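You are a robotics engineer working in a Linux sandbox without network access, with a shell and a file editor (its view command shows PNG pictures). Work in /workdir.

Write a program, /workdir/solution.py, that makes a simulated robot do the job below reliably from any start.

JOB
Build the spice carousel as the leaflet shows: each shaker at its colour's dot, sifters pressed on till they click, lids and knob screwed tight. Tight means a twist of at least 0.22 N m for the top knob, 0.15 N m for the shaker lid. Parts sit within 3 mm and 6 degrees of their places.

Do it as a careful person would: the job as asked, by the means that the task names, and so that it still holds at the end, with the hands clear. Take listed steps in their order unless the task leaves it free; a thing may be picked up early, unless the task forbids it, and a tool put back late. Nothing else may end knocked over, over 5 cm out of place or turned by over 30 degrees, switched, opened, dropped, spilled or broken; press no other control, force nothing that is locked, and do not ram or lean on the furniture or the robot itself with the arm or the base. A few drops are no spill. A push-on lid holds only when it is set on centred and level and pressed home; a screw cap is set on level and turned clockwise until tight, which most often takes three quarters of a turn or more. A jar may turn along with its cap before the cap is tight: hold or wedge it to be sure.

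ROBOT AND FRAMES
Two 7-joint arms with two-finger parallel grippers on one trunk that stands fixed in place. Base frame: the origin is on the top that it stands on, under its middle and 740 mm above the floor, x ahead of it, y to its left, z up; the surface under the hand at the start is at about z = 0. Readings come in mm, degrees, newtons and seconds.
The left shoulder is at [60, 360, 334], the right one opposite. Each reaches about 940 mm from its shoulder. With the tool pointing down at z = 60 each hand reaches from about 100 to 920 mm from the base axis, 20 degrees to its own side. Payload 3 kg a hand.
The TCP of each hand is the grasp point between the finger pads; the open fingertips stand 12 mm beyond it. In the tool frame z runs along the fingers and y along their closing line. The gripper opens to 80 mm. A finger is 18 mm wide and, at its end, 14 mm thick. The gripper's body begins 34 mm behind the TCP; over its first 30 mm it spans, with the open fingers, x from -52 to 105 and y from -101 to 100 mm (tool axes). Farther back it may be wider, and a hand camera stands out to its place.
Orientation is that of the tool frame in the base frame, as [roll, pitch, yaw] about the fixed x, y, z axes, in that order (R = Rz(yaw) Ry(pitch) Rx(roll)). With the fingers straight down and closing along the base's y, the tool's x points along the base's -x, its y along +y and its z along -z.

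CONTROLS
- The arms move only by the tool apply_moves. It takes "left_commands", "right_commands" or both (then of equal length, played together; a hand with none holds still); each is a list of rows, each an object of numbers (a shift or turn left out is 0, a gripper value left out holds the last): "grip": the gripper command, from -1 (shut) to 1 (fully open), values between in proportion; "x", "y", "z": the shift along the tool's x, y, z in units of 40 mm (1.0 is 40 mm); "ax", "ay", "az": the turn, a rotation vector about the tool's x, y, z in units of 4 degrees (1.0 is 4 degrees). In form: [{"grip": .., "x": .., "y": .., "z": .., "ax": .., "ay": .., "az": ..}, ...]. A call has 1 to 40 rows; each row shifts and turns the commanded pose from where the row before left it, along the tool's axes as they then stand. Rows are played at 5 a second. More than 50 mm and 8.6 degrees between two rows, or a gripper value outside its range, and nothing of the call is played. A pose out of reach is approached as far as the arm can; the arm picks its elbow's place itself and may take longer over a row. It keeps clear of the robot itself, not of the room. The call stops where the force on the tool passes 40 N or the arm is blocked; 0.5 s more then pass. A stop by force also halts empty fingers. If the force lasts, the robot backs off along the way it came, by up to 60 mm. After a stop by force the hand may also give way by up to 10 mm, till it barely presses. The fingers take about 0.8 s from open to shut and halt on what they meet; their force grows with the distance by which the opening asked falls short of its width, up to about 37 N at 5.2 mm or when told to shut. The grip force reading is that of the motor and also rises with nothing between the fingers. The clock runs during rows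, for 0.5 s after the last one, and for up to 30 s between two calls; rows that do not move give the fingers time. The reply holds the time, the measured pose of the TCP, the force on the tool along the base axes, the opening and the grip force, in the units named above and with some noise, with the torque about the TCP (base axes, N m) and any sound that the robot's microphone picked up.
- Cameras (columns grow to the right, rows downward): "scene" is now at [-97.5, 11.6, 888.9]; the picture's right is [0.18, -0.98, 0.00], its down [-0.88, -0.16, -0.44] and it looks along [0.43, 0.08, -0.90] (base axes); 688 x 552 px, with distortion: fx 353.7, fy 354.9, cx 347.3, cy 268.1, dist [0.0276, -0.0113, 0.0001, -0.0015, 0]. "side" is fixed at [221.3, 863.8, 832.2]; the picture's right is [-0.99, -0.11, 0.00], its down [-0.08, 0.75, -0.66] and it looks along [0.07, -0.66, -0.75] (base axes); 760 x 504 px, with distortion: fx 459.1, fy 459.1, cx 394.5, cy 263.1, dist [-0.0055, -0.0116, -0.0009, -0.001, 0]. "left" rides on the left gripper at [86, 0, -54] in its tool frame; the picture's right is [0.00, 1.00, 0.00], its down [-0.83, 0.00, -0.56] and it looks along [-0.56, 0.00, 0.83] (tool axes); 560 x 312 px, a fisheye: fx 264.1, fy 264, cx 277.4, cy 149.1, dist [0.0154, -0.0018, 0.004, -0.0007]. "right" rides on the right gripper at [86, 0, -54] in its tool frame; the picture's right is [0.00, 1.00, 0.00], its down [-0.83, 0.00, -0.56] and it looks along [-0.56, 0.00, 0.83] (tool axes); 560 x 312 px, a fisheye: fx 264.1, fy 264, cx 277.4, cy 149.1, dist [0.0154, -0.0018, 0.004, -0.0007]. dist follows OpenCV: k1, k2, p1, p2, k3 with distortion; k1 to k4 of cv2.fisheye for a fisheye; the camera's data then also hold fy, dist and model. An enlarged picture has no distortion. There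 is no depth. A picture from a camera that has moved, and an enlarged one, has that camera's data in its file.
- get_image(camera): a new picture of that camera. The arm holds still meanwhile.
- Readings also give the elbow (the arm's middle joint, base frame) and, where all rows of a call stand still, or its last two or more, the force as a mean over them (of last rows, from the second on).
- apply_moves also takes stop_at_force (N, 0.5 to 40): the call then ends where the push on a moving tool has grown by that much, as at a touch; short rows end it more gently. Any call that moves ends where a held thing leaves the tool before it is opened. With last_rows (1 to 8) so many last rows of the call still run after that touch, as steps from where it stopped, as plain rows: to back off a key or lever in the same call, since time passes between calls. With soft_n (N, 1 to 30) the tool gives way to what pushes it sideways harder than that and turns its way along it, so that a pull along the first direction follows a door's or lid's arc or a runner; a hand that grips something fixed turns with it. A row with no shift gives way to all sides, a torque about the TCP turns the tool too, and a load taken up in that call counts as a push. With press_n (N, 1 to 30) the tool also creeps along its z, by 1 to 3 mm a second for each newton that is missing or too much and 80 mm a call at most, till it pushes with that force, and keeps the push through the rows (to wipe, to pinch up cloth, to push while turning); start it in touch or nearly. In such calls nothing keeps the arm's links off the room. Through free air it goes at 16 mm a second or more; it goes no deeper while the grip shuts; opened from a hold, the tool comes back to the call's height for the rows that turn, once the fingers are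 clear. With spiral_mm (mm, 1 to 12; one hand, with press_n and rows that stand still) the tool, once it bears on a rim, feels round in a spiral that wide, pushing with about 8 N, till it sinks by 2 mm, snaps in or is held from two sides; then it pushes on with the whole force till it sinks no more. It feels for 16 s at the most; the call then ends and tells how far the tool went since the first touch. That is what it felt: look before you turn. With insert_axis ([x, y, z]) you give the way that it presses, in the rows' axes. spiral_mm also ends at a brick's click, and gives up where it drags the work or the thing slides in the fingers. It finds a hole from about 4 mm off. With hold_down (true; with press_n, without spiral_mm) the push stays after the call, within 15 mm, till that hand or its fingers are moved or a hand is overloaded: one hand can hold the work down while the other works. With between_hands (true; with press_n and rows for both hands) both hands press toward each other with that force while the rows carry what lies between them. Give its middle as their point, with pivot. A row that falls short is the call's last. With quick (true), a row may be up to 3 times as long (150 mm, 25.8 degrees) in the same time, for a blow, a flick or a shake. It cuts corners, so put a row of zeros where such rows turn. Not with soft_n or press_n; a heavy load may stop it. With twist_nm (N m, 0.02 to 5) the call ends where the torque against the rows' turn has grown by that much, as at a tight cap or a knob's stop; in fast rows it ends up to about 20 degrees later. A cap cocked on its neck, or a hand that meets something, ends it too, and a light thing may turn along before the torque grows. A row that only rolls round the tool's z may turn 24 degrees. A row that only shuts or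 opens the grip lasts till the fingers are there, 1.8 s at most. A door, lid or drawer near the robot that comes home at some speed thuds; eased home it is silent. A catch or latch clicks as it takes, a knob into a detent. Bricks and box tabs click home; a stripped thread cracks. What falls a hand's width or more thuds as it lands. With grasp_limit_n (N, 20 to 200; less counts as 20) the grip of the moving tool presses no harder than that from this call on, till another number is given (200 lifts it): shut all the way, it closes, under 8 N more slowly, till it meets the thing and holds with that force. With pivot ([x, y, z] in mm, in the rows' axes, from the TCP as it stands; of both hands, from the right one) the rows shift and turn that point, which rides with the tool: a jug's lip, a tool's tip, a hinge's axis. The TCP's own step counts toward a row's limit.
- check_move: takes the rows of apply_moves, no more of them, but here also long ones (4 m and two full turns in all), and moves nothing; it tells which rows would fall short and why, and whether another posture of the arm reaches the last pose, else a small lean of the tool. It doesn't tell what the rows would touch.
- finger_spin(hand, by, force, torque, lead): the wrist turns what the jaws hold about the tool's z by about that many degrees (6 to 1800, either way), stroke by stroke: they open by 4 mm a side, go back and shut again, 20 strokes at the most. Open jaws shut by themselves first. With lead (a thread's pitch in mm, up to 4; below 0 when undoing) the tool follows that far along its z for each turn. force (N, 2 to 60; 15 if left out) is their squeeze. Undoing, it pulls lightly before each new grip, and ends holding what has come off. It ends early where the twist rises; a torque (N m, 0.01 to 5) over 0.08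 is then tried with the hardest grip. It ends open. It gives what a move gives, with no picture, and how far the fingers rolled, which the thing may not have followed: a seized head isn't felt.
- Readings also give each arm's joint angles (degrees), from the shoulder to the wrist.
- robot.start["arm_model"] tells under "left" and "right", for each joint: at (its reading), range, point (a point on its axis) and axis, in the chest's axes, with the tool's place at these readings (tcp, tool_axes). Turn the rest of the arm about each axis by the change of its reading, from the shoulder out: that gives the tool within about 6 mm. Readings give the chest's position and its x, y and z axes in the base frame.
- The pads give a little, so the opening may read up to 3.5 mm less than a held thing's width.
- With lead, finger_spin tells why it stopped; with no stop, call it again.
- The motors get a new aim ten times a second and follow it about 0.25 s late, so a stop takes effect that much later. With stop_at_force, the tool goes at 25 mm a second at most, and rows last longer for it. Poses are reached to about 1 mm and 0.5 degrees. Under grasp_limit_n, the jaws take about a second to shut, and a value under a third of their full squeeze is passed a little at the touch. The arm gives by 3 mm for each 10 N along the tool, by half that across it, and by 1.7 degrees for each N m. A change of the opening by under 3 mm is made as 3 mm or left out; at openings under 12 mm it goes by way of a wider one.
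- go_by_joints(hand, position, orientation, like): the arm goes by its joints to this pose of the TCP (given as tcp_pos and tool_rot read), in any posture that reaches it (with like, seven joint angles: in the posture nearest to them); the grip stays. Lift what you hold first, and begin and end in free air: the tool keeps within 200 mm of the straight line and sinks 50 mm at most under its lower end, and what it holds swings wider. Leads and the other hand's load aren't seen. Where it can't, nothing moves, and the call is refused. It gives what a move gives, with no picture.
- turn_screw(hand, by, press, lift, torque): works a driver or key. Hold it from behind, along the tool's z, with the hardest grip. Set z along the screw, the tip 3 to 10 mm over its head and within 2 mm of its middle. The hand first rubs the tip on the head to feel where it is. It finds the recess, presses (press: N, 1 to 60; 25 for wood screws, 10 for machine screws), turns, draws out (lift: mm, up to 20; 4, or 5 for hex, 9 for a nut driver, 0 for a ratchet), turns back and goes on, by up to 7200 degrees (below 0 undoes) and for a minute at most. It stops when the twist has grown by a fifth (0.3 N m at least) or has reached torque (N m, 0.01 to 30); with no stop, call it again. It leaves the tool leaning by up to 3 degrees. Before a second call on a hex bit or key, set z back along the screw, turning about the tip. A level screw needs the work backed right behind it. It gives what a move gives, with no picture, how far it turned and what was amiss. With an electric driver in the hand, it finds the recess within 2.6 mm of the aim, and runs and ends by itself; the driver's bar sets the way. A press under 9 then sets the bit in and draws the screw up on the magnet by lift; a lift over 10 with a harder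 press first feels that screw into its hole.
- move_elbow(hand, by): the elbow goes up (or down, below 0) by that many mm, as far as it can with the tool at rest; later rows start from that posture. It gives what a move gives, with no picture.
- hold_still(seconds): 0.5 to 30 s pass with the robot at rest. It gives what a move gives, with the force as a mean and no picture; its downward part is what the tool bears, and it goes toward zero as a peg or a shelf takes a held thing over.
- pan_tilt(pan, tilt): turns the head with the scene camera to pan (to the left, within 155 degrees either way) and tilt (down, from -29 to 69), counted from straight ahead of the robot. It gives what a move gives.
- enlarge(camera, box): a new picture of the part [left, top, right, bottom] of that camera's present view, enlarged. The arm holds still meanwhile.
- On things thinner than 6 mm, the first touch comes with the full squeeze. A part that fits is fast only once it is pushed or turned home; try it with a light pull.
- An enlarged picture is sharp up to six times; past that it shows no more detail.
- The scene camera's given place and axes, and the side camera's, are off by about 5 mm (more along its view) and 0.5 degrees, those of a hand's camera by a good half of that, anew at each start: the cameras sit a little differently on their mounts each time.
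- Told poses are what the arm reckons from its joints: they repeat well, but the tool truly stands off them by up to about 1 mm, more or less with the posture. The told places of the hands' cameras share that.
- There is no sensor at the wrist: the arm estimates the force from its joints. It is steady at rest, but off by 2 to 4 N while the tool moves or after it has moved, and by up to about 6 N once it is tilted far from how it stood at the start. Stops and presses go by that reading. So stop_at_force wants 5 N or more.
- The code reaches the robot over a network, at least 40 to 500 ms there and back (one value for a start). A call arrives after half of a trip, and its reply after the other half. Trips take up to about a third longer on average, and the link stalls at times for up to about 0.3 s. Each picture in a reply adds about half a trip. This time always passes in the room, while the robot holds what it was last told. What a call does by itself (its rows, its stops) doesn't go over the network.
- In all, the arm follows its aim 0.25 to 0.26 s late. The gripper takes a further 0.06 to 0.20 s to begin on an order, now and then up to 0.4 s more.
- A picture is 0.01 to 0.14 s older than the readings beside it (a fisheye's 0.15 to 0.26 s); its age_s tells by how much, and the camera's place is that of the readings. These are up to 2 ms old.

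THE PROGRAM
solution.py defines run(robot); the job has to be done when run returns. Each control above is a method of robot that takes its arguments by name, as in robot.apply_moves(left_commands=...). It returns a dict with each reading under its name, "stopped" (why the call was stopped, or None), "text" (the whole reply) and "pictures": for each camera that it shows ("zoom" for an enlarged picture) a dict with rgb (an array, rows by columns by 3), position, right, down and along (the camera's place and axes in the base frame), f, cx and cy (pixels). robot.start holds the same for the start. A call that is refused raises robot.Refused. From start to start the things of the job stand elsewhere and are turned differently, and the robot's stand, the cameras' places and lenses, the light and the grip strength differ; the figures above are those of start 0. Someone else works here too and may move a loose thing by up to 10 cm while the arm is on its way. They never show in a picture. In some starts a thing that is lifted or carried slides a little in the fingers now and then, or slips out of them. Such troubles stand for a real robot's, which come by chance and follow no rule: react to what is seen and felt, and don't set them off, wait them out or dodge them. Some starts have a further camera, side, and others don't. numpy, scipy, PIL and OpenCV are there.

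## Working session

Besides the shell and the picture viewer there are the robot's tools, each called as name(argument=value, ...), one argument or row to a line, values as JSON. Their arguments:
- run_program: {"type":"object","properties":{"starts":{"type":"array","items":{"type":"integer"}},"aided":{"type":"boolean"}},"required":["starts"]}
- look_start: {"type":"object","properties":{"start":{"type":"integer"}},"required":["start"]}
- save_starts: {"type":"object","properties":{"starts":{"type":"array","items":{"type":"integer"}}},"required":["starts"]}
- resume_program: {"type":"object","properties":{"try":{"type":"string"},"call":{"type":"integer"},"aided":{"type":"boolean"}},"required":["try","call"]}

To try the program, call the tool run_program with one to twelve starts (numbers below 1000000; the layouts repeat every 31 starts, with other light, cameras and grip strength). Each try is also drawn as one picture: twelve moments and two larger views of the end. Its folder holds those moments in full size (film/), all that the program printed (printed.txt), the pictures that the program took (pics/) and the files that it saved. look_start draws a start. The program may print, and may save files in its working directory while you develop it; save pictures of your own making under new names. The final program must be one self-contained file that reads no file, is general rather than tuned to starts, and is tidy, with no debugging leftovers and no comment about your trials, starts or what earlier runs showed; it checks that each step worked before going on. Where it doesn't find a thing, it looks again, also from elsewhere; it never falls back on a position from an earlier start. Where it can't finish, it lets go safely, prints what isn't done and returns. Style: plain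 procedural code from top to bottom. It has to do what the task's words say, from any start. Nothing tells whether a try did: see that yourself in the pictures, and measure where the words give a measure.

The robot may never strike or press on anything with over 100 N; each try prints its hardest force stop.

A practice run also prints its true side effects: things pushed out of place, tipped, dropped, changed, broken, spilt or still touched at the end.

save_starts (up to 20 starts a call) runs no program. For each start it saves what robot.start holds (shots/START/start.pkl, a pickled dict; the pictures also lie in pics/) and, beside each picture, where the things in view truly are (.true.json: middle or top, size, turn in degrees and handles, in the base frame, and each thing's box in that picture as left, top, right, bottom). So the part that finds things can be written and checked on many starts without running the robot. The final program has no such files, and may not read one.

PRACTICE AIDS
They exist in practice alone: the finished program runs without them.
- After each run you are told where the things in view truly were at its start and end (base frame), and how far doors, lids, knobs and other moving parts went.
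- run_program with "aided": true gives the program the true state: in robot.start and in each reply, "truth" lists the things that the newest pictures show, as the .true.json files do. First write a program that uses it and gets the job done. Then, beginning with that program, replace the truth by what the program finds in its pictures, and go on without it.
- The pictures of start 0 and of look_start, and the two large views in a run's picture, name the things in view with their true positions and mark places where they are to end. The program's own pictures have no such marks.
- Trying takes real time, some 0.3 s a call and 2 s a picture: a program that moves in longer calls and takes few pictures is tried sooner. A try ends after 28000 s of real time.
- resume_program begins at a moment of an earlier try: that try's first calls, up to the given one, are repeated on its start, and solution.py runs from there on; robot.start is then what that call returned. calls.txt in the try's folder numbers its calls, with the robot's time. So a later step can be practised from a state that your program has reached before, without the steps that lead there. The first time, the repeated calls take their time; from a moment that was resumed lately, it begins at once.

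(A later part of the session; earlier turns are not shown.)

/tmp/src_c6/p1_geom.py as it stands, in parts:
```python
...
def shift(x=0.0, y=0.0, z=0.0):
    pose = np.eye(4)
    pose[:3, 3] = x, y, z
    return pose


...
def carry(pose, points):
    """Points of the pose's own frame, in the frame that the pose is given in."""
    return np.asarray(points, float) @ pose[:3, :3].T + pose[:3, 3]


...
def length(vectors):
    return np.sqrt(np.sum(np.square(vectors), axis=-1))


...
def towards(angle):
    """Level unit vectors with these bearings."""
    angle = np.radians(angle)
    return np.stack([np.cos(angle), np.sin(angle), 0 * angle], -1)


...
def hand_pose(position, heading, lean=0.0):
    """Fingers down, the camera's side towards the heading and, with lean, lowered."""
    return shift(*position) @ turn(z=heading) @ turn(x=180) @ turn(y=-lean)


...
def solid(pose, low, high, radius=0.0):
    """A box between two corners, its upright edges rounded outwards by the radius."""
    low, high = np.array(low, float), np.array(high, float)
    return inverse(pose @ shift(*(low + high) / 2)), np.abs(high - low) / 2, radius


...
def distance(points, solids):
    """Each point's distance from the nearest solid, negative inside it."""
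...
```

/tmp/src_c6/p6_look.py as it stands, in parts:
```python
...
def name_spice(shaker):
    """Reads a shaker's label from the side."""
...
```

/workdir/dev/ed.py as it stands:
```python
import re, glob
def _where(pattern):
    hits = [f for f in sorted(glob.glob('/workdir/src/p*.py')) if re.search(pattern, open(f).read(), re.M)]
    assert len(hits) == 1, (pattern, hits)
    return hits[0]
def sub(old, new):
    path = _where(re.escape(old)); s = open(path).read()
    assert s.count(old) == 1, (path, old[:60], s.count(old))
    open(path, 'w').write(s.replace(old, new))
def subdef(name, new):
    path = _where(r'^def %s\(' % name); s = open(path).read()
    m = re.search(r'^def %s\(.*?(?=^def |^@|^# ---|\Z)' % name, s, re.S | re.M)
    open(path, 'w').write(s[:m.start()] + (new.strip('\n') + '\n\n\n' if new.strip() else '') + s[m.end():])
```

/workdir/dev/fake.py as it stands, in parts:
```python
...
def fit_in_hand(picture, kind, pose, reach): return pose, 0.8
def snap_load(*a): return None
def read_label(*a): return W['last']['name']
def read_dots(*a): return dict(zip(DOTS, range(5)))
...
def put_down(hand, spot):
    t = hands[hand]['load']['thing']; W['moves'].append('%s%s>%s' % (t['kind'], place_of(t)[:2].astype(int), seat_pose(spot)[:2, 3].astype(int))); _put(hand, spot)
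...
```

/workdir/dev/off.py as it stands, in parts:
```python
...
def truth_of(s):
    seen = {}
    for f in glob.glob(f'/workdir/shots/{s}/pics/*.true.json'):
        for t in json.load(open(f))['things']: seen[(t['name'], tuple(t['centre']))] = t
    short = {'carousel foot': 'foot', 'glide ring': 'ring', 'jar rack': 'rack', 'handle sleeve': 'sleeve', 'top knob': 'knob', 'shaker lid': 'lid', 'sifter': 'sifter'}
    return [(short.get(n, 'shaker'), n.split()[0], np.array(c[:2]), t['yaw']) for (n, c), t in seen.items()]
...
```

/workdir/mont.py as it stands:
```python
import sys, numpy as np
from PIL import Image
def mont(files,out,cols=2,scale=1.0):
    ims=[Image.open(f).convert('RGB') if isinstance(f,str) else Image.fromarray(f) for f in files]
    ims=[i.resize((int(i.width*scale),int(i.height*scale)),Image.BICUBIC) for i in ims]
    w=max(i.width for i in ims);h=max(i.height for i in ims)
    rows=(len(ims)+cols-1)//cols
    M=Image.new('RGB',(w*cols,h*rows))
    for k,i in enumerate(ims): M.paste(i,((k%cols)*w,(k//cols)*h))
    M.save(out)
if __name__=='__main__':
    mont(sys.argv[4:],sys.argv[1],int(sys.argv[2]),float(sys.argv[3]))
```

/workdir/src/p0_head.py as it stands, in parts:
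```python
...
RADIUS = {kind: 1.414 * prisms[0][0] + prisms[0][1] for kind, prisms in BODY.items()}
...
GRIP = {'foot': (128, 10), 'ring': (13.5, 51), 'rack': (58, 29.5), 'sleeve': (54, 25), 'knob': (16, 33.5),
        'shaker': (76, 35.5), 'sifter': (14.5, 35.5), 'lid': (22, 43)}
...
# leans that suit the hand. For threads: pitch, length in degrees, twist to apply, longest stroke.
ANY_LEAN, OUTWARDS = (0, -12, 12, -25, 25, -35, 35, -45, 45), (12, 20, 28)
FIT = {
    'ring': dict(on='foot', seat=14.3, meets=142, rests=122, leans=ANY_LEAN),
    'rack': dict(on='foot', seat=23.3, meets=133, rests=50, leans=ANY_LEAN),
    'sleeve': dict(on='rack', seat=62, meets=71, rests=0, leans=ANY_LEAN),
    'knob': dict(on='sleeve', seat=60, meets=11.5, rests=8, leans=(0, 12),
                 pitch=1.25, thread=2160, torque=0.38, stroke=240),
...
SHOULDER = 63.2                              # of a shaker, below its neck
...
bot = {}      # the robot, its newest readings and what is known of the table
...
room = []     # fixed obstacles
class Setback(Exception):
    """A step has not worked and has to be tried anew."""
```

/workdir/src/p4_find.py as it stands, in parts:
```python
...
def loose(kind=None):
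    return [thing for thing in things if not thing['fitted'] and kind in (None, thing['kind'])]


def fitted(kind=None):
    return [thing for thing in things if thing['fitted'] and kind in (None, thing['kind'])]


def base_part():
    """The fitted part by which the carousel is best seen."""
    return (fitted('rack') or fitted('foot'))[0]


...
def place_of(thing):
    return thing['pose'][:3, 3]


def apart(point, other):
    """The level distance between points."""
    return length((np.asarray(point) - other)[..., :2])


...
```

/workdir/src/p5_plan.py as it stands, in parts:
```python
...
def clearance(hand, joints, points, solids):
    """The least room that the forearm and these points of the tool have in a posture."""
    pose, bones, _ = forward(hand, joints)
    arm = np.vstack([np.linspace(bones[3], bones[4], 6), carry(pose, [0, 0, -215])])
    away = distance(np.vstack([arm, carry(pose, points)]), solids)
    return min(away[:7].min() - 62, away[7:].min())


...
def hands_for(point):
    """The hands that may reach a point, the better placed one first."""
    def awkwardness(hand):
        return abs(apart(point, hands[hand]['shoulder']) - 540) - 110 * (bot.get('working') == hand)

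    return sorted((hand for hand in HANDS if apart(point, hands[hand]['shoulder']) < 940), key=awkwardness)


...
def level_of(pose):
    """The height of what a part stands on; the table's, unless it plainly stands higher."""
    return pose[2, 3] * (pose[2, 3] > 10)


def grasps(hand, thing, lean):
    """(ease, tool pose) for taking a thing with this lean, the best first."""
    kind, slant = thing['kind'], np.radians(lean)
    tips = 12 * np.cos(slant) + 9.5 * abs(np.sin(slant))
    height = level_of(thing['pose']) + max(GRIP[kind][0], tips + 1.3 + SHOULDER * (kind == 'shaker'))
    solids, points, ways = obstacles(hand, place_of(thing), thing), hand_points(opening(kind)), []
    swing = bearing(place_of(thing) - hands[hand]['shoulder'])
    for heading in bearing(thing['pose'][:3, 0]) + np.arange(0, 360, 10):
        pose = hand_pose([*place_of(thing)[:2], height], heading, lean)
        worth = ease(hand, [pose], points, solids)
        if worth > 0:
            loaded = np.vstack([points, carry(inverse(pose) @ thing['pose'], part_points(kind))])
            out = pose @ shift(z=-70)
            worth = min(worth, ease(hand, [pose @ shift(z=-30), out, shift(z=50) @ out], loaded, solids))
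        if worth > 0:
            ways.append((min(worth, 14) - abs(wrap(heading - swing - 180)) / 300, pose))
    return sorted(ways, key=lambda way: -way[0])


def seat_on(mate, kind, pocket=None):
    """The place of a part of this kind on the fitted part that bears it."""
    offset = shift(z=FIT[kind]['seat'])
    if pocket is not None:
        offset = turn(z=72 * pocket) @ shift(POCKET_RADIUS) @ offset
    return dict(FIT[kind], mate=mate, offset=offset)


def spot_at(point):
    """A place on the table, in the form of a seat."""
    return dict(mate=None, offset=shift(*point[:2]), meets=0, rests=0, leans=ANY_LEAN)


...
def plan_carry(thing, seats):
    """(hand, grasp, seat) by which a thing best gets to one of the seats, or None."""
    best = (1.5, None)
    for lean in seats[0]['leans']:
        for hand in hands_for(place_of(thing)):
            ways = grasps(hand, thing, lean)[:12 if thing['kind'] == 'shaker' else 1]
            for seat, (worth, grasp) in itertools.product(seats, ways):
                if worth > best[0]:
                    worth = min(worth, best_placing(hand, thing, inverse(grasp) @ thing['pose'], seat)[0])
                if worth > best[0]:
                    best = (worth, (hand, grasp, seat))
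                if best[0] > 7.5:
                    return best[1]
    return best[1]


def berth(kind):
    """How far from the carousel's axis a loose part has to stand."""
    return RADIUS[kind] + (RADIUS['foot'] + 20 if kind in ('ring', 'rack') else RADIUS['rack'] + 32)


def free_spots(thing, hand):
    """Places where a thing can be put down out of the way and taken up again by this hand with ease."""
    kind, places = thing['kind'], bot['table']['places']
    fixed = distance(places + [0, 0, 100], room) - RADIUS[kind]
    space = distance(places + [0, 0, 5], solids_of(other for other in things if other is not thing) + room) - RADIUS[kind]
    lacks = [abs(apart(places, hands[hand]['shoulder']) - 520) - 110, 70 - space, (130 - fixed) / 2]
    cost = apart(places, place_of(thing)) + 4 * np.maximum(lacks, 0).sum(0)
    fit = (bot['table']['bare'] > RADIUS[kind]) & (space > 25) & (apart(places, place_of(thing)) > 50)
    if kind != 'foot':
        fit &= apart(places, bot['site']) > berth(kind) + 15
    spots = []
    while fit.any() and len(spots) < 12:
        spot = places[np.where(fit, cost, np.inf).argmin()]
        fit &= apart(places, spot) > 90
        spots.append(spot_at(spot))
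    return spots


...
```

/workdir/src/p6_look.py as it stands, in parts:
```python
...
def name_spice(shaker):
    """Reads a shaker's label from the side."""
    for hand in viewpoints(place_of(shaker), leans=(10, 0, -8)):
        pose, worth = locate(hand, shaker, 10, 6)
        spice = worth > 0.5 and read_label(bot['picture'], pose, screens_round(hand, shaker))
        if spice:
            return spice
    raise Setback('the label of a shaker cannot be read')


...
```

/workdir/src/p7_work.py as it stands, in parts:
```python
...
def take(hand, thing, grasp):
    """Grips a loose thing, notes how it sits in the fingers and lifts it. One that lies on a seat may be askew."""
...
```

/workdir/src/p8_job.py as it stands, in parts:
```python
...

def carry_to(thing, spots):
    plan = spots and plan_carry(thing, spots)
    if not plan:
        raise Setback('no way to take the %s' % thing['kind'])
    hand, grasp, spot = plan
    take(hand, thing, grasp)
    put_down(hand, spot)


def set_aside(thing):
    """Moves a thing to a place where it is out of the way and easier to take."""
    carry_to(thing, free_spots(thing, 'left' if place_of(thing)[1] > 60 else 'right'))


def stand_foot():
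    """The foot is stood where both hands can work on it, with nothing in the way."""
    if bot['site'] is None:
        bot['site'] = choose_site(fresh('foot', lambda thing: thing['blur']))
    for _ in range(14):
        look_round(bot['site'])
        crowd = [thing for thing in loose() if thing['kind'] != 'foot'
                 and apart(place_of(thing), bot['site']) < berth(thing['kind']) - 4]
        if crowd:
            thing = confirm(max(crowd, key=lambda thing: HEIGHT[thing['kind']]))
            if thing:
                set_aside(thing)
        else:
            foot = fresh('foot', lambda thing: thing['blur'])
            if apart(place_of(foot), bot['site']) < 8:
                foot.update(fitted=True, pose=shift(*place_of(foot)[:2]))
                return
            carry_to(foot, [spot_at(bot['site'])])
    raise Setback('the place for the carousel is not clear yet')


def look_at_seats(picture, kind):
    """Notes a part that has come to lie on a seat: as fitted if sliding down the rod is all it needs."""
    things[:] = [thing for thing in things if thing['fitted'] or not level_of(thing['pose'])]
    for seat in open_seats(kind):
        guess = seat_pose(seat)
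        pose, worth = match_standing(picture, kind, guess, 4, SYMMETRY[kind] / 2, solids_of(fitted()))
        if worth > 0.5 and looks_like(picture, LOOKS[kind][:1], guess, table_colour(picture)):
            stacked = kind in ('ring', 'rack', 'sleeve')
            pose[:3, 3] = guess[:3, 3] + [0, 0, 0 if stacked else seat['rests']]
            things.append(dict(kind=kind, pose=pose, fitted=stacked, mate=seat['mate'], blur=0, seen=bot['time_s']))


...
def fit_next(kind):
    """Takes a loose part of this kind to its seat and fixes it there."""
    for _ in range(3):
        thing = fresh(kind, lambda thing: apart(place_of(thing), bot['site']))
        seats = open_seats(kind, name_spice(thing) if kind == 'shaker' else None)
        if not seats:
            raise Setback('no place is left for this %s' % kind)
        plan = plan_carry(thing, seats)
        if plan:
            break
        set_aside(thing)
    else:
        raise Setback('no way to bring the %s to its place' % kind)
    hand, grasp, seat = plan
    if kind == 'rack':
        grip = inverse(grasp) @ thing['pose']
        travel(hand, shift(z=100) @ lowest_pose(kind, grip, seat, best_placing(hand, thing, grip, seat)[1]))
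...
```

```bash
cd /workdir && cat > /tmp/t3.py <<'EOF'
exec(open('/workdir/dev/off.py').read())
import os
for s in sorted(int(x) for x in os.listdir('shots') if x.isdigit()):
    T = truth_of(s)
    near = [(k, c.round().astype(int).tolist()) for k, n, c, y in T if length(c) < 190 or min(length(c - [55, 360]), length(c - [55, -360])) < 190]
    print(s, len(T), near)
EOF
python3 /tmp/t3.py
```

```text
0 16 [('foot', [227, 332]), ('sifter', [120, -2]), ('sifter', [130, -133])]
1 16 [('ring', [173, 214]), ('sifter', [125, 70])]
2 16 [('ring', [205, 362]), ('sifter', [169, 61]), ('sifter', [83, 36]), ('sifter', [116, -103])]
3 16 [('ring', [161, 94]), ('sifter', [116, -12]), ('sifter', [163, -216])]
4 16 [('ring', [151, 100]), ('sifter', [135, -68])]
5 16 [('sifter', [123, 8])]
6 16 [('sifter', [155, -63])]
7 16 [('sifter', [109, 66])]
8 16 [('sifter', [93, 111]), ('sifter', [174, -21])]
9 16 [('sleeve', [187, 266]), ('sifter', [163, 62]), ('sifter', [133, -129])]
10 16 [('sleeve', [99, 137]), ('sifter', [151, -20])]
11 16 []
12 16 [('sifter', [113, 28])]
13 16 [('ring', [191, 250]), ('sifter', [98, -6])]
14 16 [('sifter', [114, 122])]
15 16 [('sifter', [158, 53])]
```

```bash
cd /workdir && cat > /tmp/e4.py <<'EOF'
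exec(open('/workdir/dev/ed.py').read())
sub("(0, -12, 12, -25, 25, -35, 35, -45, 45)", "(0, -12, 12, -25, 25, -35, 31, -45, 45, -50)")
sub("""    away = distance(np.vstack([arm, carry(pose, points)]), solids)
    return min(away[:7].min() - 62, away[7:].min())
""", """    away = distance(np.vstack([arm, carry(pose, points)]), solids)
    return min(away[:7].min() - 62, away[7:].min(), carry(pose, points[points[:, 2] < -30])[:, 2].min())
""")
subdef('open_seats', '''
def open_seats(kind):
    """The seats that wait for a part of this kind."""
    if kind == 'shaker':
        rack, taken = base_part(), [shaker['spice'] for shaker in fitted('shaker')]
        return [dict(seat_on(rack, kind, pocket), spice=name) for name, pocket in rack['pockets'].items()
                if name not in taken]
    return [seat_on(mate, kind) for mate in fitted(FIT[kind]['on'])
            if not any(part['mate'] is mate for part in fitted(kind))]
''')
sub("""        seats = open_seats(kind, name_spice(thing) if kind == 'shaker' else None)
        if not seats:
            raise Setback('no place is left for this %s' % kind)
        plan = plan_carry(thing, seats)
""", """        spice = name_spice(thing) if kind == 'shaker' else None
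        plan = plan_carry(thing, [seat for seat in open_seats(kind) if seat.get('spice') == spice])
""")
sub('''    """Reads a shaker's label from the side."""''', '''    """Reads a shaker's label from the side; None if that cannot be done where it stands."""''')
sub("""    raise Setback('the label of a shaker cannot be read')
""", """    return None
""")
sub("    for lean in seats[0]['leans']:\n", "    for lean in seats[0]['leans'] if seats else ():\n")
subdef('carry_to', '''
def carry_to(thing, spots):
    """Takes a thing to one of the spots. Tells whether there was a way."""
    plan = plan_carry(thing, spots)
    if plan:
        hand, grasp, spot = plan
        take(hand, thing, grasp)
        put_down(hand, spot)
    return bool(plan)
''')
subdef('set_aside', '''
def set_aside(thing):
    """Moves a thing to where it is out of the way and easier to take or, if it is hemmed in, a neighbour."""
    for other in sorted(loose(), key=lambda other: apart(place_of(other), place_of(thing))):
        if (apart(place_of(other), place_of(thing)) < 110 + RADIUS[other['kind']]
                and carry_to(other, free_spots(other, 'left' if place_of(other)[1] > 60 else 'right'))):
            return
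    raise Setback('no way to take the %s' % thing['kind'])
''')
sub("""            carry_to(foot, [spot_at(bot['site'])])
""", """            if not carry_to(foot, [spot_at(bot['site'])]):
                set_aside(foot)
""")
EOF
python3 /tmp/e4.py; (OMP_NUM_THREADS=1 V=1 python3 dev/fake.py 2:0 2:1 7:0 > /tmp/f1.txt 2>&1 &); OMP_NUM_THREADS=1 V=1 python3 dev/fake.py 7:1 0:1 3:1 5:1; sleep 20; cat /tmp/f1.txt
```

```text
7 1 ok 48s site [380. 180.] moves 6 strokes [240, 60, 100, 100, 100, 50] {'no clear way for the right hand': 2} []
['shaker[457  92]>[220 -20]', 'shaker[390 142]>[ 540 -120]', 'lid[279 150]>[ 380 -100]', 'foot[317 257]>[380 180]', 'shaker[ 216 -364]>[ 460 -260]', 'lid[217 200]>[200 120]']
0 1 ok 40s site [380. 100.] moves 7 strokes [240, 100, 100, 100, 100, 40] {} []
['shaker[490  88]>[280 -60]', 'sleeve[372  89]>[480 240]', 'lid[324 177]>[200 -20]', 'lid[289  74]>[ 340 -140]', 'foot[249 305]>[380 100]', 'shaker[700 -80]>[ 640 -200]', 'sifter[232 195]>[460 260]']
3 1 ok 32s site [300. 120.] moves 2 strokes [240, 40, 100, 70, 100, 40] {'no clear way for the left hand': 1} []
['lid[312  74]>[460 200]', 'foot[289 191]>[300 120]']
5 1 ok 38s site [340. 180.] moves 4 strokes [140, 70, 100, 100, 100, 30] {'no clear way for the left hand': 1} []
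['shaker[383  80]>[ 360 -160]', 'sleeve[272 118]>[320   0]', 'foot[255 237]>[340 180]', 'sifter[ 209 -257]>[ 420 -160]']
2 0 DUE sifter [array([ 170., -170.]), array([ 116., -103.]), array([ 178., -110.]), array([ 360., -200.]), array([83., 37.])] 60s site [260.  80.] moves 4 strokes [240] {'no clear way for the right hand': 1, 'no way to take the sifter': 12} []
['lid[260  36]>[580 -60]', 'lid[371  86]>[340 240]', 'sifter[167  61]>[ 360 -200]', 'foot[157 190]>[260  80]']
2 1 DUE sifter [array([ 145., -126.]), array([480., -60.]), array([85.,  1.])] 61s site [280. 100.] moves 6 strokes [240] {'no way to take the sifter': 12} []
['shaker[306 171]>[460 -60]', 'lid[226  32]>[ 560 -180]', 'lid[366  91]>[ 400 -260]', 'foot[180 163]>[280 100]', 'sifter[106  81]>[200 -60]', 'sifter[127 -63]>[480 -60]']
7 0 ok 39s site [320. 160.] moves 5 strokes [240, 100, 70, 100, 100, 40] {} []
['shaker[404  77]>[440  20]', 'lid[224  94]>[340 -80]', 'lid[245 176]>[180 -40]', 'foot[382 211]>[320 160]', 'lid[ 277 -291]>[ 400 -120]']
```

```bash
cd /workdir && cat > /tmp/e5.py <<'EOF'
exec(open('/workdir/dev/ed.py').read())
sub('''def free_spots(thing, hand):''', '''def is_in_the_way(thing):
    """Whether a loose part stands where the carousel is to be, or would be hemmed in by it."""
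    spare = apart(place_of(thing), bot['site']) - berth(thing['kind'])
    if spare < -4 or spare > 120 or thing['kind'] in ('ring', 'rack'):
        return spare < -4
    room.append(solid(shift(*bot['site']), (0, 0, 0), (0, 0, 125), RADIUS['rack']))
    free = any(worth > 6 for lean in ANY_LEAN for hand in hands_for(place_of(thing))
               for worth, _ in grasps(hand, thing, lean))
    room.pop()
    return not free


def free_spots(thing, hand):''')
sub("""        crowd = [thing for thing in loose() if thing['kind'] != 'foot'
                 and apart(place_of(thing), bot['site']) < berth(thing['kind']) - 4]
""", """        crowd = [thing for thing in loose() if thing['kind'] != 'foot' and is_in_the_way(thing)]
""")
EOF
python3 /tmp/e5.py; (OMP_NUM_THREADS=1 V=1 python3 dev/fake.py 2:0 2:2 2:3 > /tmp/f1.txt 2>&1 &); OMP_NUM_THREADS=1 V=1 python3 dev/fake.py 2:1 0:0 3:0 5:0; sleep 20; cat /tmp/f1.txt
```

```text
2 1 DUE foot [array([180., 163.])] 104s site [280. 100.] moves 7 strokes [] {'no way to take the sifter': 12} []
['shaker[306 171]>[460 -60]', 'lid[370 -43]>[ 560 -180]', 'lid[226  32]>[ 520 -360]', 'lid[366  91]>[ 400 -260]', 'sifter[127 -63]>[340 -80]', 'sifter[106  81]>[440 260]', 'sifter[191 -48]>[ 580 -280]']
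0 0 ok 41s site [320. 140.] moves 5 strokes [240, 100, 100, 100, 70, 40] {} []
['sleeve[316 208]>[440  20]', 'lid[330  72]>[480 -60]', 'sifter[286 149]>[480 220]', 'foot[227 332]>[320 140]', 'sifter[ 194 -300]>[ 380 -120]']
3 0 ok 38s site [355. 146.] moves 2 strokes [240, 100, 100, 100, 100, 40] {} []
['sleeve[226 276]>[460 320]', 'knob[383 260]>[260   0]']
5 0 ok 41s site [360. 200.] moves 3 strokes [160, 70, 100, 100, 100, 40] {} ['LIMIT right [380. 263. 183.] -1']
['shaker[391 105]>[200 -40]', 'sleeve[353 178]>[360  20]', 'foot[226 219]>[360 200]']
2 0 ok 95s site [260.  80.] moves 9 strokes [240, 100, 100, 70, 100, 30] {'no clear way for the right hand': 1, 'no clear way for the left hand': 3} []
['lid[362 -49]>[580 -60]', 'lid[260  36]>[300 260]', 'lid[300 260]>[340 300]', 'lid[371  86]>[500 -40]', 'sifter[167  61]>[ 360 -200]', 'sifter[82 37]>[260 260]', 'foot[157 190]>[260  80]', 'lid[ 302 -295]>[ 540 -220]', 'lid[ 302 -295]>[ 300 -220]']
2 2 ok 58s site [300. 140.] moves 9 strokes [240, 100, 100, 70, 100, 40] {} []
['shaker[370 186]>[560 -20]', 'lid[297  46]>[300 -40]', 'lid[405  76]>[ 440 -180]', 'sifter[212  19]>[160  20]', 'foot[215 173]>[300 140]', 'sifter[160  19]>[420 -40]', 'sifter[115 110]>[220 -20]', 'sifter[ 133 -145]>[420 -60]', 'lid[ 224 -248]>[420 -60]']
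2 3 DUE foot [array([280., 140.])] 86s site [260.  80.] moves 5 strokes [] {'no way to take the sifter': 12} []
['shaker[328  -7]>[480 -60]', 'lid[385 121]>[ 400 -200]', 'sifter[184  30]>[ 480 -380]', 'sifter[150 -78]>[ 220 -100]', 'foot[129 167]>[280 140]']
```

```bash
cd /workdir && cat > /tmp/e6.py <<'EOF'
exec(open('/workdir/dev/ed.py').read())
sub("""    tips = 12 * np.cos(slant) + 9.5 * abs(np.sin(slant))
    height = level_of(thing['pose']) + max(GRIP[kind][0], tips + 1.3 + SHOULDER * (kind == 'shaker'))
""", """    below, ahead = 12 * np.cos(slant) + 9.5 * np.sin(slant), 12 * np.sin(slant) - 9.5 * np.cos(slant)
    height = level_of(thing['pose']) + max(GRIP[kind][0], below + 1.3 + SHOULDER * (kind == 'shaker'))
    short = np.sign(lean) * max(ahead + 2, 0)
""")
sub("kind, slant = thing['kind'], np.radians(lean)", "kind, slant = thing['kind'], np.radians(abs(lean))")
sub("pose = hand_pose([*place_of(thing)[:2], height], heading, lean)", "pose = hand_pose([*place_of(thing)[:2], height] + short * towards(heading), heading, lean)")
sub('''    """(ease, tool pose) for taking a thing with this lean, the best first."""''',
    '''    """(ease, tool pose) for taking a thing with this lean, the best first.

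    The fingertips' lowest corner stays above the table, and does not reach past the thing's middle.
    """''')
EOF
python3 /tmp/e6.py; python3 - <<'EOF'
exec(open('/workdir/dev/off.py').read())
for lean in (-50, 45):
    p = hand_pose([0,0,0], 0, lean); print(lean, carry(p, [[9.5,0,12],[-9.5,0,12],[86,0,-54]]))
EOF
(OMP_NUM_THREADS=1 V=1 python3 dev/fake.py 2:0 2:3 > /tmp/f1.txt 2>&1 &); OMP_NUM_THREADS=1 V=1 python3 dev/fake.py 2:1 6:0 8:0; sleep 20; cat /tmp/f1.txt
```

```text
-50 [[ 15.3   -0.    -0.44]
 [  3.09  -0.   -14.99]
 [ 13.91   0.   100.59]]
45 [[ -1.77  -0.   -15.2 ]
 [-15.2   -0.    -1.77]
 [ 98.99  -0.   -22.63]]
2 1 ok 66s site [280. 100.] moves 8 strokes [240, 100, 100, 100, 80, 30] {} []
['shaker[306 171]>[460 -60]', 'lid[370 -43]>[ 560 -180]', 'lid[226  32]>[ 520 -360]', 'lid[366  91]>[ 400 -260]', 'sifter[84  0]>[ 60 200]', 'foot[180 163]>[280 100]', 'sifter[106  81]>[400 -60]', 'sifter[ 145 -125]>[400 -60]']
6 0 ok 36s site [280. 120.] moves 3 strokes [240, 60, 100, 70, 100, 30] {'no clear way for the right hand': 1} []
['lid[437  64]>[460 120]', 'sifter[346  63]>[ 340 -180]', 'foot[343 181]>[280 120]']
8 0 ok 43s site [340. 160.] moves 6 strokes [240, 100, 70, 100, 100, 40] {'no clear way for the right hand': 1} []
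['shaker[475 149]>[380 -40]', 'sleeve[405 174]>[500 220]', 'lid[310 111]>[520 100]', 'foot[274 275]>[340 160]', 'lid[156 158]>[160 100]', 'lid[520 100]>[460 -20]']
2 0 ok 89s site [260.  80.] moves 9 strokes [240, 100, 100, 70, 100, 30] {'no clear way for the right hand': 1, 'no clear way for the left hand': 3} []
['lid[362 -49]>[580 -60]', 'lid[260  36]>[300 260]', 'lid[300 260]>[340 300]', 'lid[371  86]>[500 -40]', 'sifter[167  61]>[ 360 -200]', 'sifter[82 37]>[260 260]', 'foot[157 190]>[260  80]', 'lid[ 302 -295]>[ 540 -220]', 'lid[ 302 -295]>[ 300 -220]']
2 3 ok 55s site [260.  80.] moves 5 strokes [240, 70, 100, 100, 100, 30] {} []
['shaker[328  -7]>[480 -60]', 'lid[385 121]>[ 400 -200]', 'sifter[184  30]>[ 480 -380]', 'sifter[81 18]>[ 220 -100]', 'foot[129 167]>[260  80]']
```

```bash
cd /workdir && dev/mk && python3 -c "import ast;ast.parse(open('solution.py').read())"
```

```text
1947 lines
```

run_program(
  starts=[2,3,0,13],
)

```text
start 2: the program ran to its end; ended at 1738 s after 987 calls; force stops 0; side effects: none; picture: runs/026_start2/film.png
truly, at the start (base frame, mm): carousel foot middle [158.0, 190.0, 79.0], turned -21.0 degrees; glide ring middle [205.0, 362.0, 5.0], turned 121.0 degrees; jar rack middle [270.0, 583.0, 31.0], turned -159.0 degrees; handle sleeve middle [399.0, 269.0, 30.0], turned 92.0 degrees; cumin shaker middle [397.0, -121.0, 42.0], turned 100.0 degrees; chilli shaker middle [402.0, 180.0, 42.0], turned 177.0 degrees; garlic shaker middle [474.0, -260.0, 42.0], turned -177.0 degrees; oregano shaker middle [430.0, 4.0, 42.0], turned -174.0 degrees; paprika shaker middle [482.0, -124.0, 42.0], turned 81.0 degrees; top knob middle [403.0, 323.0, 12.0], turned -52.0 degrees; sifter middle [169.0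, 61.0, 5.0], turned -5.0 degrees; shaker lid middle [371.0, 88.0, 12.0], turned 115.0 degrees; sifter middle [83.0, 36.0, 5.0], turned -87.0 degrees; shaker lid middle [261.0, 37.0, 12.0], turned -120.0 degrees; sifter middle [116.0, -103.0, 5.0], turned 176.0 degrees; shaker lid middle [362.0, -49.0, 12.0], turned -80.0 degrees
truly, at the end (base frame, mm): carousel foot middle [251.0, 118.0, 79.0], turned -29.0 degrees; glide ring middle [252.0, 118.0, 18.0], turned 72.0 degrees; jar rack middle [251.0, 117.0, 54.0], turned 156.0 degrees; handle sleeve middle [251.0, 117.0, 115.0], turned 85.0 degrees; cumin shaker middle [278.0, 179.0, 70.0], turned -114.0 degrees; chilli shaker middle [202.0, 163.0, 70.0], turned 138.0 degrees; garlic shaker middle [194.0, 85.0, 70.0], turned -154.0 degrees; oregano shaker middle [264.0, 53.0, 70.0], turned -79.0 degrees; paprika shaker middle [317.0, 111.0, 70.0], turned -97.0 degrees; top knob middle [251.0, 118.0, 157.0], turned -69.0 degrees; sifter middle [360.0, -200.0, 5.0], turned -55.0 degrees; shaker lid middle [300.0, 281.0, 12.0], turned -175.0 degrees; sifter middle [601.0, -141.0, 5.0], turned 103.0 degrees; shaker lid middle [580.0, -60.0, 12.0], turned -120.0 degrees; sifter middle [317.0, 111.0, 110.0], turned 126.0 degrees; shaker lid middle [582.0, -239.0, 12.0], turned -100.0 degrees
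613 s: no clear way for the right hand
658 s: the carousel is not where it was
1436 s: the carousel is not where it was
1453 s: no clear way for the left hand
1492 s: the carousel cannot be made out
1520 s: the carousel cannot be made out
1546 s: the carousel cannot be made out
1572 s: the carousel cannot be made out
1599 s: the carousel cannot be made out
1625 s: the carousel cannot be made out
1651 s: the carousel cannot be made out
1678 s: the carousel cannot be made out
1704 s: the carousel cannot be made out
1730 s: the carousel cannot be made out
not done: 3 x sifter
not done: 5 x lid

start 3: the program ran to its end; ended at 1644 s after 1163 calls; force stops 0; side effects: none; picture: runs/026_start3/film.png
truly, at the start (base frame, mm): carousel foot middle [356.0, 148.0, 79.0], turned 8.0 degrees; glide ring middle [161.0, 94.0, 5.0], turned -179.0 degrees; jar rack middle [256.0, 505.0, 31.0], turned 12.0 degrees; handle sleeve middle [227.0, 278.0, 30.0], turned 148.0 degrees; cumin shaker middle [488.0, -306.0, 42.0], turned 169.0 degrees; chilli shaker middle [460.0, -15.0, 42.0], turned -90.0 degrees; garlic shaker middle [441.0, -487.0, 42.0], turned 116.0 degrees; oregano shaker middle [476.0, -91.0, 42.0], turned -65.0 degrees; paprika shaker middle [520.0, -181.0, 42.0], turned -104.0 degrees; top knob middle [384.0, 263.0, 12.0], turned 154.0 degrees; sifter middle [249.0, -67.0, 5.0], turned -86.0 degrees; shaker lid middle [317.0, -30.0, 12.0], turned -121.0 degrees; sifter middle [116.0, -12.0, 5.0], turned -148.0 degrees; shaker lid middle [404.0, -162.0, 12.0], turned -97.0 degrees; sifter middle [163.0, -216.0, 5.0], turned 172.0 degrees; shaker lid middle [327.0, -109.0, 12.0], turned -126.0 degrees
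truly, at the end (base frame, mm): carousel foot middle [356.0, 148.0, 79.0], turned 6.0 degrees; glide ring middle [356.0, 148.0, 18.0], turned -126.0 degrees; jar rack middle [356.0, 148.0, 54.0], turned 14.0 degrees; handle sleeve middle [355.0, 148.0, 115.0], turned 74.0 degrees; cumin shaker middle [373.0, 83.0, 70.0], turned -77.0 degrees; chilli shaker middle [423.0, 143.0, 70.0], turned 84.0 degrees; garlic shaker middle [381.0, 209.0, 70.0], turned 68.0 degrees; oregano shaker middle [305.0, 190.0, 70.0], turned -132.0 degrees; paprika shaker middle [299.0, 113.0, 70.0], turned -59.0 degrees; top knob middle [356.0, 148.0, 157.0], turned 139.0 degrees; sifter middle [423.0, 143.0, 110.0], turned -132.0 degrees; shaker lid middle [423.0, 143.0, 105.0], turned -122.0 degrees; sifter middle [373.0, 83.0, 110.0], turned 136.0 degrees; shaker lid middle [373.0, 83.0, 106.0], turned -129.0 degrees; sifter middle [381.0, 209.0, 110.0], turned 159.0 degrees; shaker lid middle [381.0, 209.0, 105.0], turned 50.0 degrees
100 s: the views of the ring do not agree
269 s: the ring has slipped out of the fingers
338 s: the rack has slipped out of the fingers

start 0: the program ran to its end; ended at 1948 s after 1256 calls; force stops 0; side effects: none; picture: runs/026_start0/film.png
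truly, at the start (base frame, mm): carousel foot middle [227.0, 332.0, 79.0], turned 83.0 degrees; glide ring middle [164.0, 153.0, 5.0], turned 142.0 degrees; jar rack middle [448.0, 515.0, 31.0], turned -6.0 degrees; handle sleeve middle [317.0, 208.0, 30.0], turned -165.0 degrees; cumin shaker middle [389.0, -247.0, 42.0], turned -124.0 degrees; chilli shaker middle [498.0, 112.0, 42.0], turned -37.0 degrees; garlic shaker middle [517.0, -303.0, 42.0], turned -119.0 degrees; oregano shaker middle [386.0, -86.0, 42.0], turned 131.0 degrees; paprika shaker middle [636.0, -132.0, 42.0], turned -167.0 degrees; top knob middle [431.0, 285.0, 12.0], turned -143.0 degrees; sifter middle [287.0, 149.0, 5.0], turned 104.0 degrees; shaker lid middle [331.0, 72.0, 12.0], turned 147.0 degrees; sifter middle [120.0, -2.0, 5.0], turned -167.0 degrees; shaker lid middle [310.0, -28.0, 12.0], turned -169.0 degrees; sifter middle [130.0, -133.0, 5.0], turned -99.0 degrees; shaker lid middle [459.0, -170.0, 12.0], turned 154.0 degrees
truly, at the end (base frame, mm): carousel foot middle [320.0, 141.0, 79.0], turned 83.0 degrees; glide ring middle [320.0, 141.0, 18.0], turned 146.0 degrees; jar rack middle [320.0, 141.0, 54.0], turned 18.0 degrees; handle sleeve middle [320.0, 141.0, 115.0], turned 32.0 degrees; cumin shaker middle [342.0, 78.0, 70.0], turned -73.0 degrees; chilli shaker middle [386.0, 142.0, 70.0], turned 90.0 degrees; garlic shaker middle [341.0, 204.0, 70.0], turned 70.0 degrees; oregano shaker middle [266.0, 180.0, 70.0], turned 54.0 degrees; paprika shaker middle [268.0, 102.0, 70.0], turned -144.0 degrees; top knob middle [320.0, 141.0, 157.0], turned 19.0 degrees; sifter middle [386.0, 142.0, 110.0], turned 117.0 degrees; shaker lid middle [342.0, 78.0, 106.0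], turned 114.0 degrees; sifter middle [342.0, 78.0, 110.0], turned 161.0 degrees; shaker lid middle [386.0, 142.0, 106.0], turned -169.0 degrees; sifter middle [341.0, 204.0, 110.0], turned -111.0 degrees; shaker lid middle [268.0, 102.0, 106.0], turned 35.0 degrees
1278 s: no clear way for the left hand

start 13: the program ran to its end; ended at 903 s after 561 calls; force stops 13, the hardest at 60 N; side effects: none; picture: runs/026_start13/film.png
truly, at the start (base frame, mm): carousel foot middle [360.0, 204.0, 79.0], turned 142.0 degrees; glide ring middle [191.0, 250.0, 5.0], turned -134.0 degrees; jar rack middle [379.0, 521.0, 31.0], turned -132.0 degrees; handle sleeve middle [434.0, 74.0, 30.0], turned -8.0 degrees; cumin shaker middle [605.0, -166.0, 42.0], turned -161.0 degrees; chilli shaker middle [347.0, 68.0, 42.0], turned -107.0 degrees; garlic shaker middle [593.0, -248.0, 42.0], turned 73.0 degrees; oregano shaker middle [477.0, -37.0, 42.0], turned -96.0 degrees; paprika shaker middle [470.0, -197.0, 42.0], turned -60.0 degrees; top knob middle [510.0, 119.0, 12.0], turned -154.0 degrees; sifter middle [259.0, 14.0, 5.0], turned -48.0 degrees; shaker lid middle [340.0, -3.0, 12.0], turned -89.0 degrees; sifter middle [98.0, -6.0, 5.0], turned -108.0 degrees; shaker lid middle [288.0, -79.0, 12.0], turned -84.0 degrees; sifter middle [179.0, -153.0, 5.0], turned 131.0 degrees; shaker lid middle [382.0, -156.0, 12.0], turned -111.0 degrees
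truly, at the end (base frame, mm): carousel foot middle [379.0, -86.0, 90.0], turned 9.0 degrees; glide ring middle [375.0, -98.0, 31.0], turned 70.0 degrees; jar rack middle [377.0, -91.0, 66.0], turned 43.0 degrees; handle sleeve middle [382.0, -78.0, 125.0], turned -71.0 degrees; cumin shaker middle [605.0, -166.0, 42.0], turned -161.0 degrees; chilli shaker middle [524.0, -105.0, 42.0], turned -95.0 degrees; garlic shaker middle [593.0, -248.0, 42.0], turned 73.0 degrees; oregano shaker middle [512.0, -38.0, 42.0], turned -82.0 degrees; paprika shaker middle [478.0, -210.0, 42.0], turned -57.0 degrees; top knob middle [384.0, -68.0, 171.0], turned 130.0 degrees; sifter middle [259.0, 14.0, 5.0], turned -48.0 degrees; shaker lid middle [468.0, 6.0, 12.0], turned -70.0 degrees; sifter middle [98.0, -6.0, 5.0], turned -108.0 degrees; shaker lid middle [287.0, -80.0, 12.0], turned -84.0 degrees; sifter middle [179.0, -153.0, 5.0], turned 131.0 degrees; shaker lid middle [360.0, -170.0, 17.0], turned -124.0 degrees
be made out
792 s: the carousel is not where it was
799 s: the right hand was stopped (right hand): the force on the tool passed its limit at 42 N (the readings are from after the stop); the commanded pose is now the measured one
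803 s: the right hand was stopped in row 2 (right hand): the force on the tool passed its limit at 54 N (the readings are from after the stop); the commanded pose is now the measured one
810 s: the right hand was stopped in row 2 (right hand): the force on the tool passed its limit at 49 N (the readings are from after the stop); the commanded pose is now the measured one
814 s: the right hand was stopped in row 2 (right hand): the force on the tool passed its limit at 55 N (the readings are from after the stop); the commanded pose is now the measured one
816 s: the knob has slipped out of the fingers
843 s: the carousel is not where it was
850 s: the right hand was stopped in row 2 (right hand): the force on the tool passed its limit at 58 N (the readings are from after the stop); the commanded pose is now the measured one
854 s: the right hand was stopped in row 2 (right hand): the force on the tool passed its limit at 48 N (the readings are from after the stop); the commanded pose is now the measured one
858 s: the right hand was stopped in row 2 (right hand): the force on the tool passed its limit at 48 N (the readings are from after the stop); the commanded pose is now the measured one
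864 s: the right hand was stopped in row 2 (right hand): the force on the tool passed its limit at 50 N (the readings are from after the stop); the commanded pose is now the measured one
868 s: the right hand was stopped in row 2 (right hand): the force on the tool passed its limit at 49 N (the readings are from after the stop); the commanded pose is now the measured one
873 s: the right hand was stopped in row 2 (right hand): the force on the tool passed its limit at 60 N (the readings are from after the stop); the commanded pose is now the measured one
877 s: the right hand was stopped in row 2 (right hand): the force on the tool passed its limit at 49 N (the readings are from after the stop); the commanded pose is now the measured one
885 s: the right hand was stopped in row 2 (right hand): the force on the tool passed its limit at 56 N (the readings are from after the stop); the commanded pose is now the measured one
893 s: the knob has slipped out of the fingers
not done: 1 x knob
not done: 5 x shaker
not done: 5 x sifter
not done: 5 x lid
```

```bash
cd /workdir && dev/ev 026 190 16; ls runs/026_start13 | head -30; cat runs/026_start13/printed.txt | cut -c1-150 | head -20
```

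```text
== 026_start0 1948.0 c1256  END cpu 164 [('f
1132.1 c705   swing_to odd (167.4 -128.0 268.8 h188.0 l-25.0) [ 47.  -0.  23. 129.  29.  60.  62.]
1196.0 c749    swing_to odd (142.5 -93.4 162.5 h123.7 l4.7) [ 63.   1.  17. 148.  -5.  27.  28.]
1277.9 c804   !! travel Setback('no clear way for the left hand')
== 026_start13  902.9 c561  END cpu 79 [('foo
  82.0 c56   !! calibrate Setback('no part to check the camera on')
 222.3 c150      . row 5 (right hand): the held thing left the tool  (197.3 239.9 81.7 h-49.8 l12.1) F [0.1, -1.0, -0.1] M [0.09, 0.02, 0.19] gap 13.9
 222.3 c150    !! take Setback('the ring has slipped out of the fingers')
 709.5 c465   !! fit_next Setback('the right hand has not got where it should')
 735.1 c481    !! bring Setback('the carousel is not where it was')
 743.4 c483    !! travel Setback('the knob has slipped out of the fingers')
 768.4 c500   !! find_carousel Setback('the carousel cannot be made out')
 792.1 c513    !! bring Setback('the carousel is not where it was')
 799.4 c514    !! travel Setback('the right hand was stopped (right hand): the force on the tool passed its limit at 42 N (the readings are from after the stop); the commanded pose is now th
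 802.7 c516    !! travel Setback('the right hand was stopped in row 2 (right hand): the force on the tool passed its limit at 54 N (the readings are from after the stop); the commanded pose 
 810.2 c518    !! travel Setback('the right hand was stopped in row 2 (right hand): the force on the tool passed its limit at 49 N (the readings are from after the stop); the commanded pose 
 813.6 c520    !! travel Setback('the right hand was stopped in row 2 (right hand): the force on the tool passed its limit at 55 N (the readings are from after the stop); the commanded pose 
 816.0 c521    !! travel Setback('the knob has slipped out of the fingers')
 842.9 c537    !! bring Setback('the carousel is not where it was')
 849.5 c539    !! travel Setback('the right hand was stopped in row 2 (right hand): the force on the tool passed its limit at 58 N (the readings are from after the stop); the commanded pose 
 853.5 c541    !! travel Setback('the right hand was stopped in row 2 (right hand): the force on the tool passed its limit at 48 N (the readings are from after the stop); the commanded pose 
== 026_start2 1737.7 c986  END cpu 207 [('fo
  86.0 c54   swing_to odd (176.9 80.4 159.1 h-22.0 l-0.0) [ 59.   2.  16. 146.  -1.  32. -82.]
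 206.5 c133  swing_to odd (385.7 655.6 268.8 h222.2 l-25.0) [ -9.   1. -34. 125.   1.  80.  -1.]
 419.5 c242   swing_to odd (299.9 280.0 149.4 h-30.0 l-0.1) [ 54.  37.  18.  95. -14.  50. -73.]
 613.2 c348    !! travel Setback('no clear way for the right hand')
 656.4 c371    swing_to odd (266.1 79.9 212.9 h179.9 l-50.0) [ 19.   1.  20. 139.  28.  84.  24.]
 657.8 c373    !! bring Setback('the carousel is not where it was')
1435.8 c807    !! bring Setback('the carousel is not where it was')
1452.9 c816   !! travel Setback('no clear way for the left hand')
1492.3 c839   !! find_carousel Setback('the carousel cannot be made out')
1519.5 c855   !! find_carousel Setback('the carousel cannot be made out')
1546.0 c871   !! find_carousel Setback('the carousel cannot be made out')
1572.4 c887   !! find_carousel Setback('the carousel cannot be made out')
1598.7 c903   !! find_carousel Setback('the carousel cannot be made out')
1624.9 c919   !! find_carousel Setback('the carousel cannot be made out')
1651.3 c935   !! find_carousel Setback('the carousel cannot be made out')
1677.5 c951   !! find_carousel Setback('the carousel cannot be made out')
== 026_start3 1644.3 c1160  END cpu 123 [('f
  99.5 c83   !! calibrate Setback('the views of the ring do not agree')
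 189.7 c148   swing_to odd (236.2 266.2 158.7 h-50.0 l12.0) [ 65.  27.   9. 110.  10.  37. -66.]
 189.7 c148   swing_to odd (236.2 266.2 158.7 h-50.0 l12.0) [ 65.  27.   9. 110.  10.  37. -66.]
 268.6 c204      . row 5 (right hand): the held thing left the tool  (187.2 164.8 82.9 h260.0 l-0.0) F [-2.3, -1.3, 0.3] M [0.26, -0.12, -0.18] gap 29.2
 268.6 c204    !! take Setback('the ring has slipped out of the fingers')
 337.5 c261      . ft hand): the held thing left the tool ['stopped (left hand): the held thing left the tool; the commanded pose is now the measured one'] (350.1 433.1 218.9 h169.4 l-24.7) 
 337.5 c261    !! travel Setback('the rack has slipped out of the fingers')
 767.3 c528   swing_to odd (478.1 -479.9 268.8 h191.5 l-25.0) [  7.  -2. -19. 128. -10.  77. -19.]
calls.txt
e001_wide.pkl
e002_wide.pkl
e003_wide.pkl
e004_wide.pkl
e005_wide.pkl
e006_wide.pkl
e007_wide.pkl
e008_wide.pkl
e009_wide.pkl
e010_lid.pkl
e011_lid.pkl
e012_lid.pkl
e013_lid.pkl
e014_lid.pkl
e015_lid.pkl
e016_lid.pkl
e017_wide.pkl
e018_wide.pkl
e019_wide.pkl
e020_wide.pkl
e021_lid.pkl
e022_lid.pkl
e023_lid.pkl
e024_lid.pkl
e025_lid.pkl
e026_lid.pkl
e027_lid.pkl
e028_wide.pkl
e029_overview.pkl
82 s: no part to check the camera on
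222 s: the ring has slipped out of the fingers
710 s: the right hand has not got where it should
735 s: the carousel is not where it was
743 s: the knob has slipped out of the fingers
768 s: the carousel cannot be made out
792 s: the carousel is not where it was
799 s: the right hand was stopped (right hand): the force on the tool passed its limit at 42 N (the readings are from after the stop); the commanded p
803 s: the right hand was stopped in row 2 (right hand): the force on the tool passed its limit at 54 N (the readings are from after the stop); the co
810 s: the right hand was stopped in row 2 (right hand): the force on the tool passed its limit at 49 N (the readings are from after the stop); the co
814 s: the right hand was stopped in row 2 (right hand): the force on the tool passed its limit at 55 N (the readings are from after the stop); the co
816 s: the knob has slipped out of the fingers
843 s: the carousel is not where it was
850 s: the right hand was stopped in row 2 (right hand): the force on the tool passed its limit at 58 N (the readings are from after the stop); the co
854 s: the right hand was stopped in row 2 (right hand): the force on the tool passed its limit at 48 N (the readings are from after the stop); the co
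858 s: the right hand was stopped in row 2 (right hand): the force on the tool passed its limit at 48 N (the readings are from after the stop); the co
864 s: the right hand was stopped in row 2 (right hand): the force on the tool passed its limit at 50 N (the readings are from after the stop); the co
868 s: the right hand was stopped in row 2 (right hand): the force on the tool passed its limit at 49 N (the readings are from after the stop); the co
873 s: the right hand was stopped in row 2 (right hand): the force on the tool passed its limit at 60 N (the readings are from after the stop); the co
877 s: the right hand was stopped in row 2 (right hand): the force on the tool passed its limit at 49 N (the readings are from after the stop); the co
```

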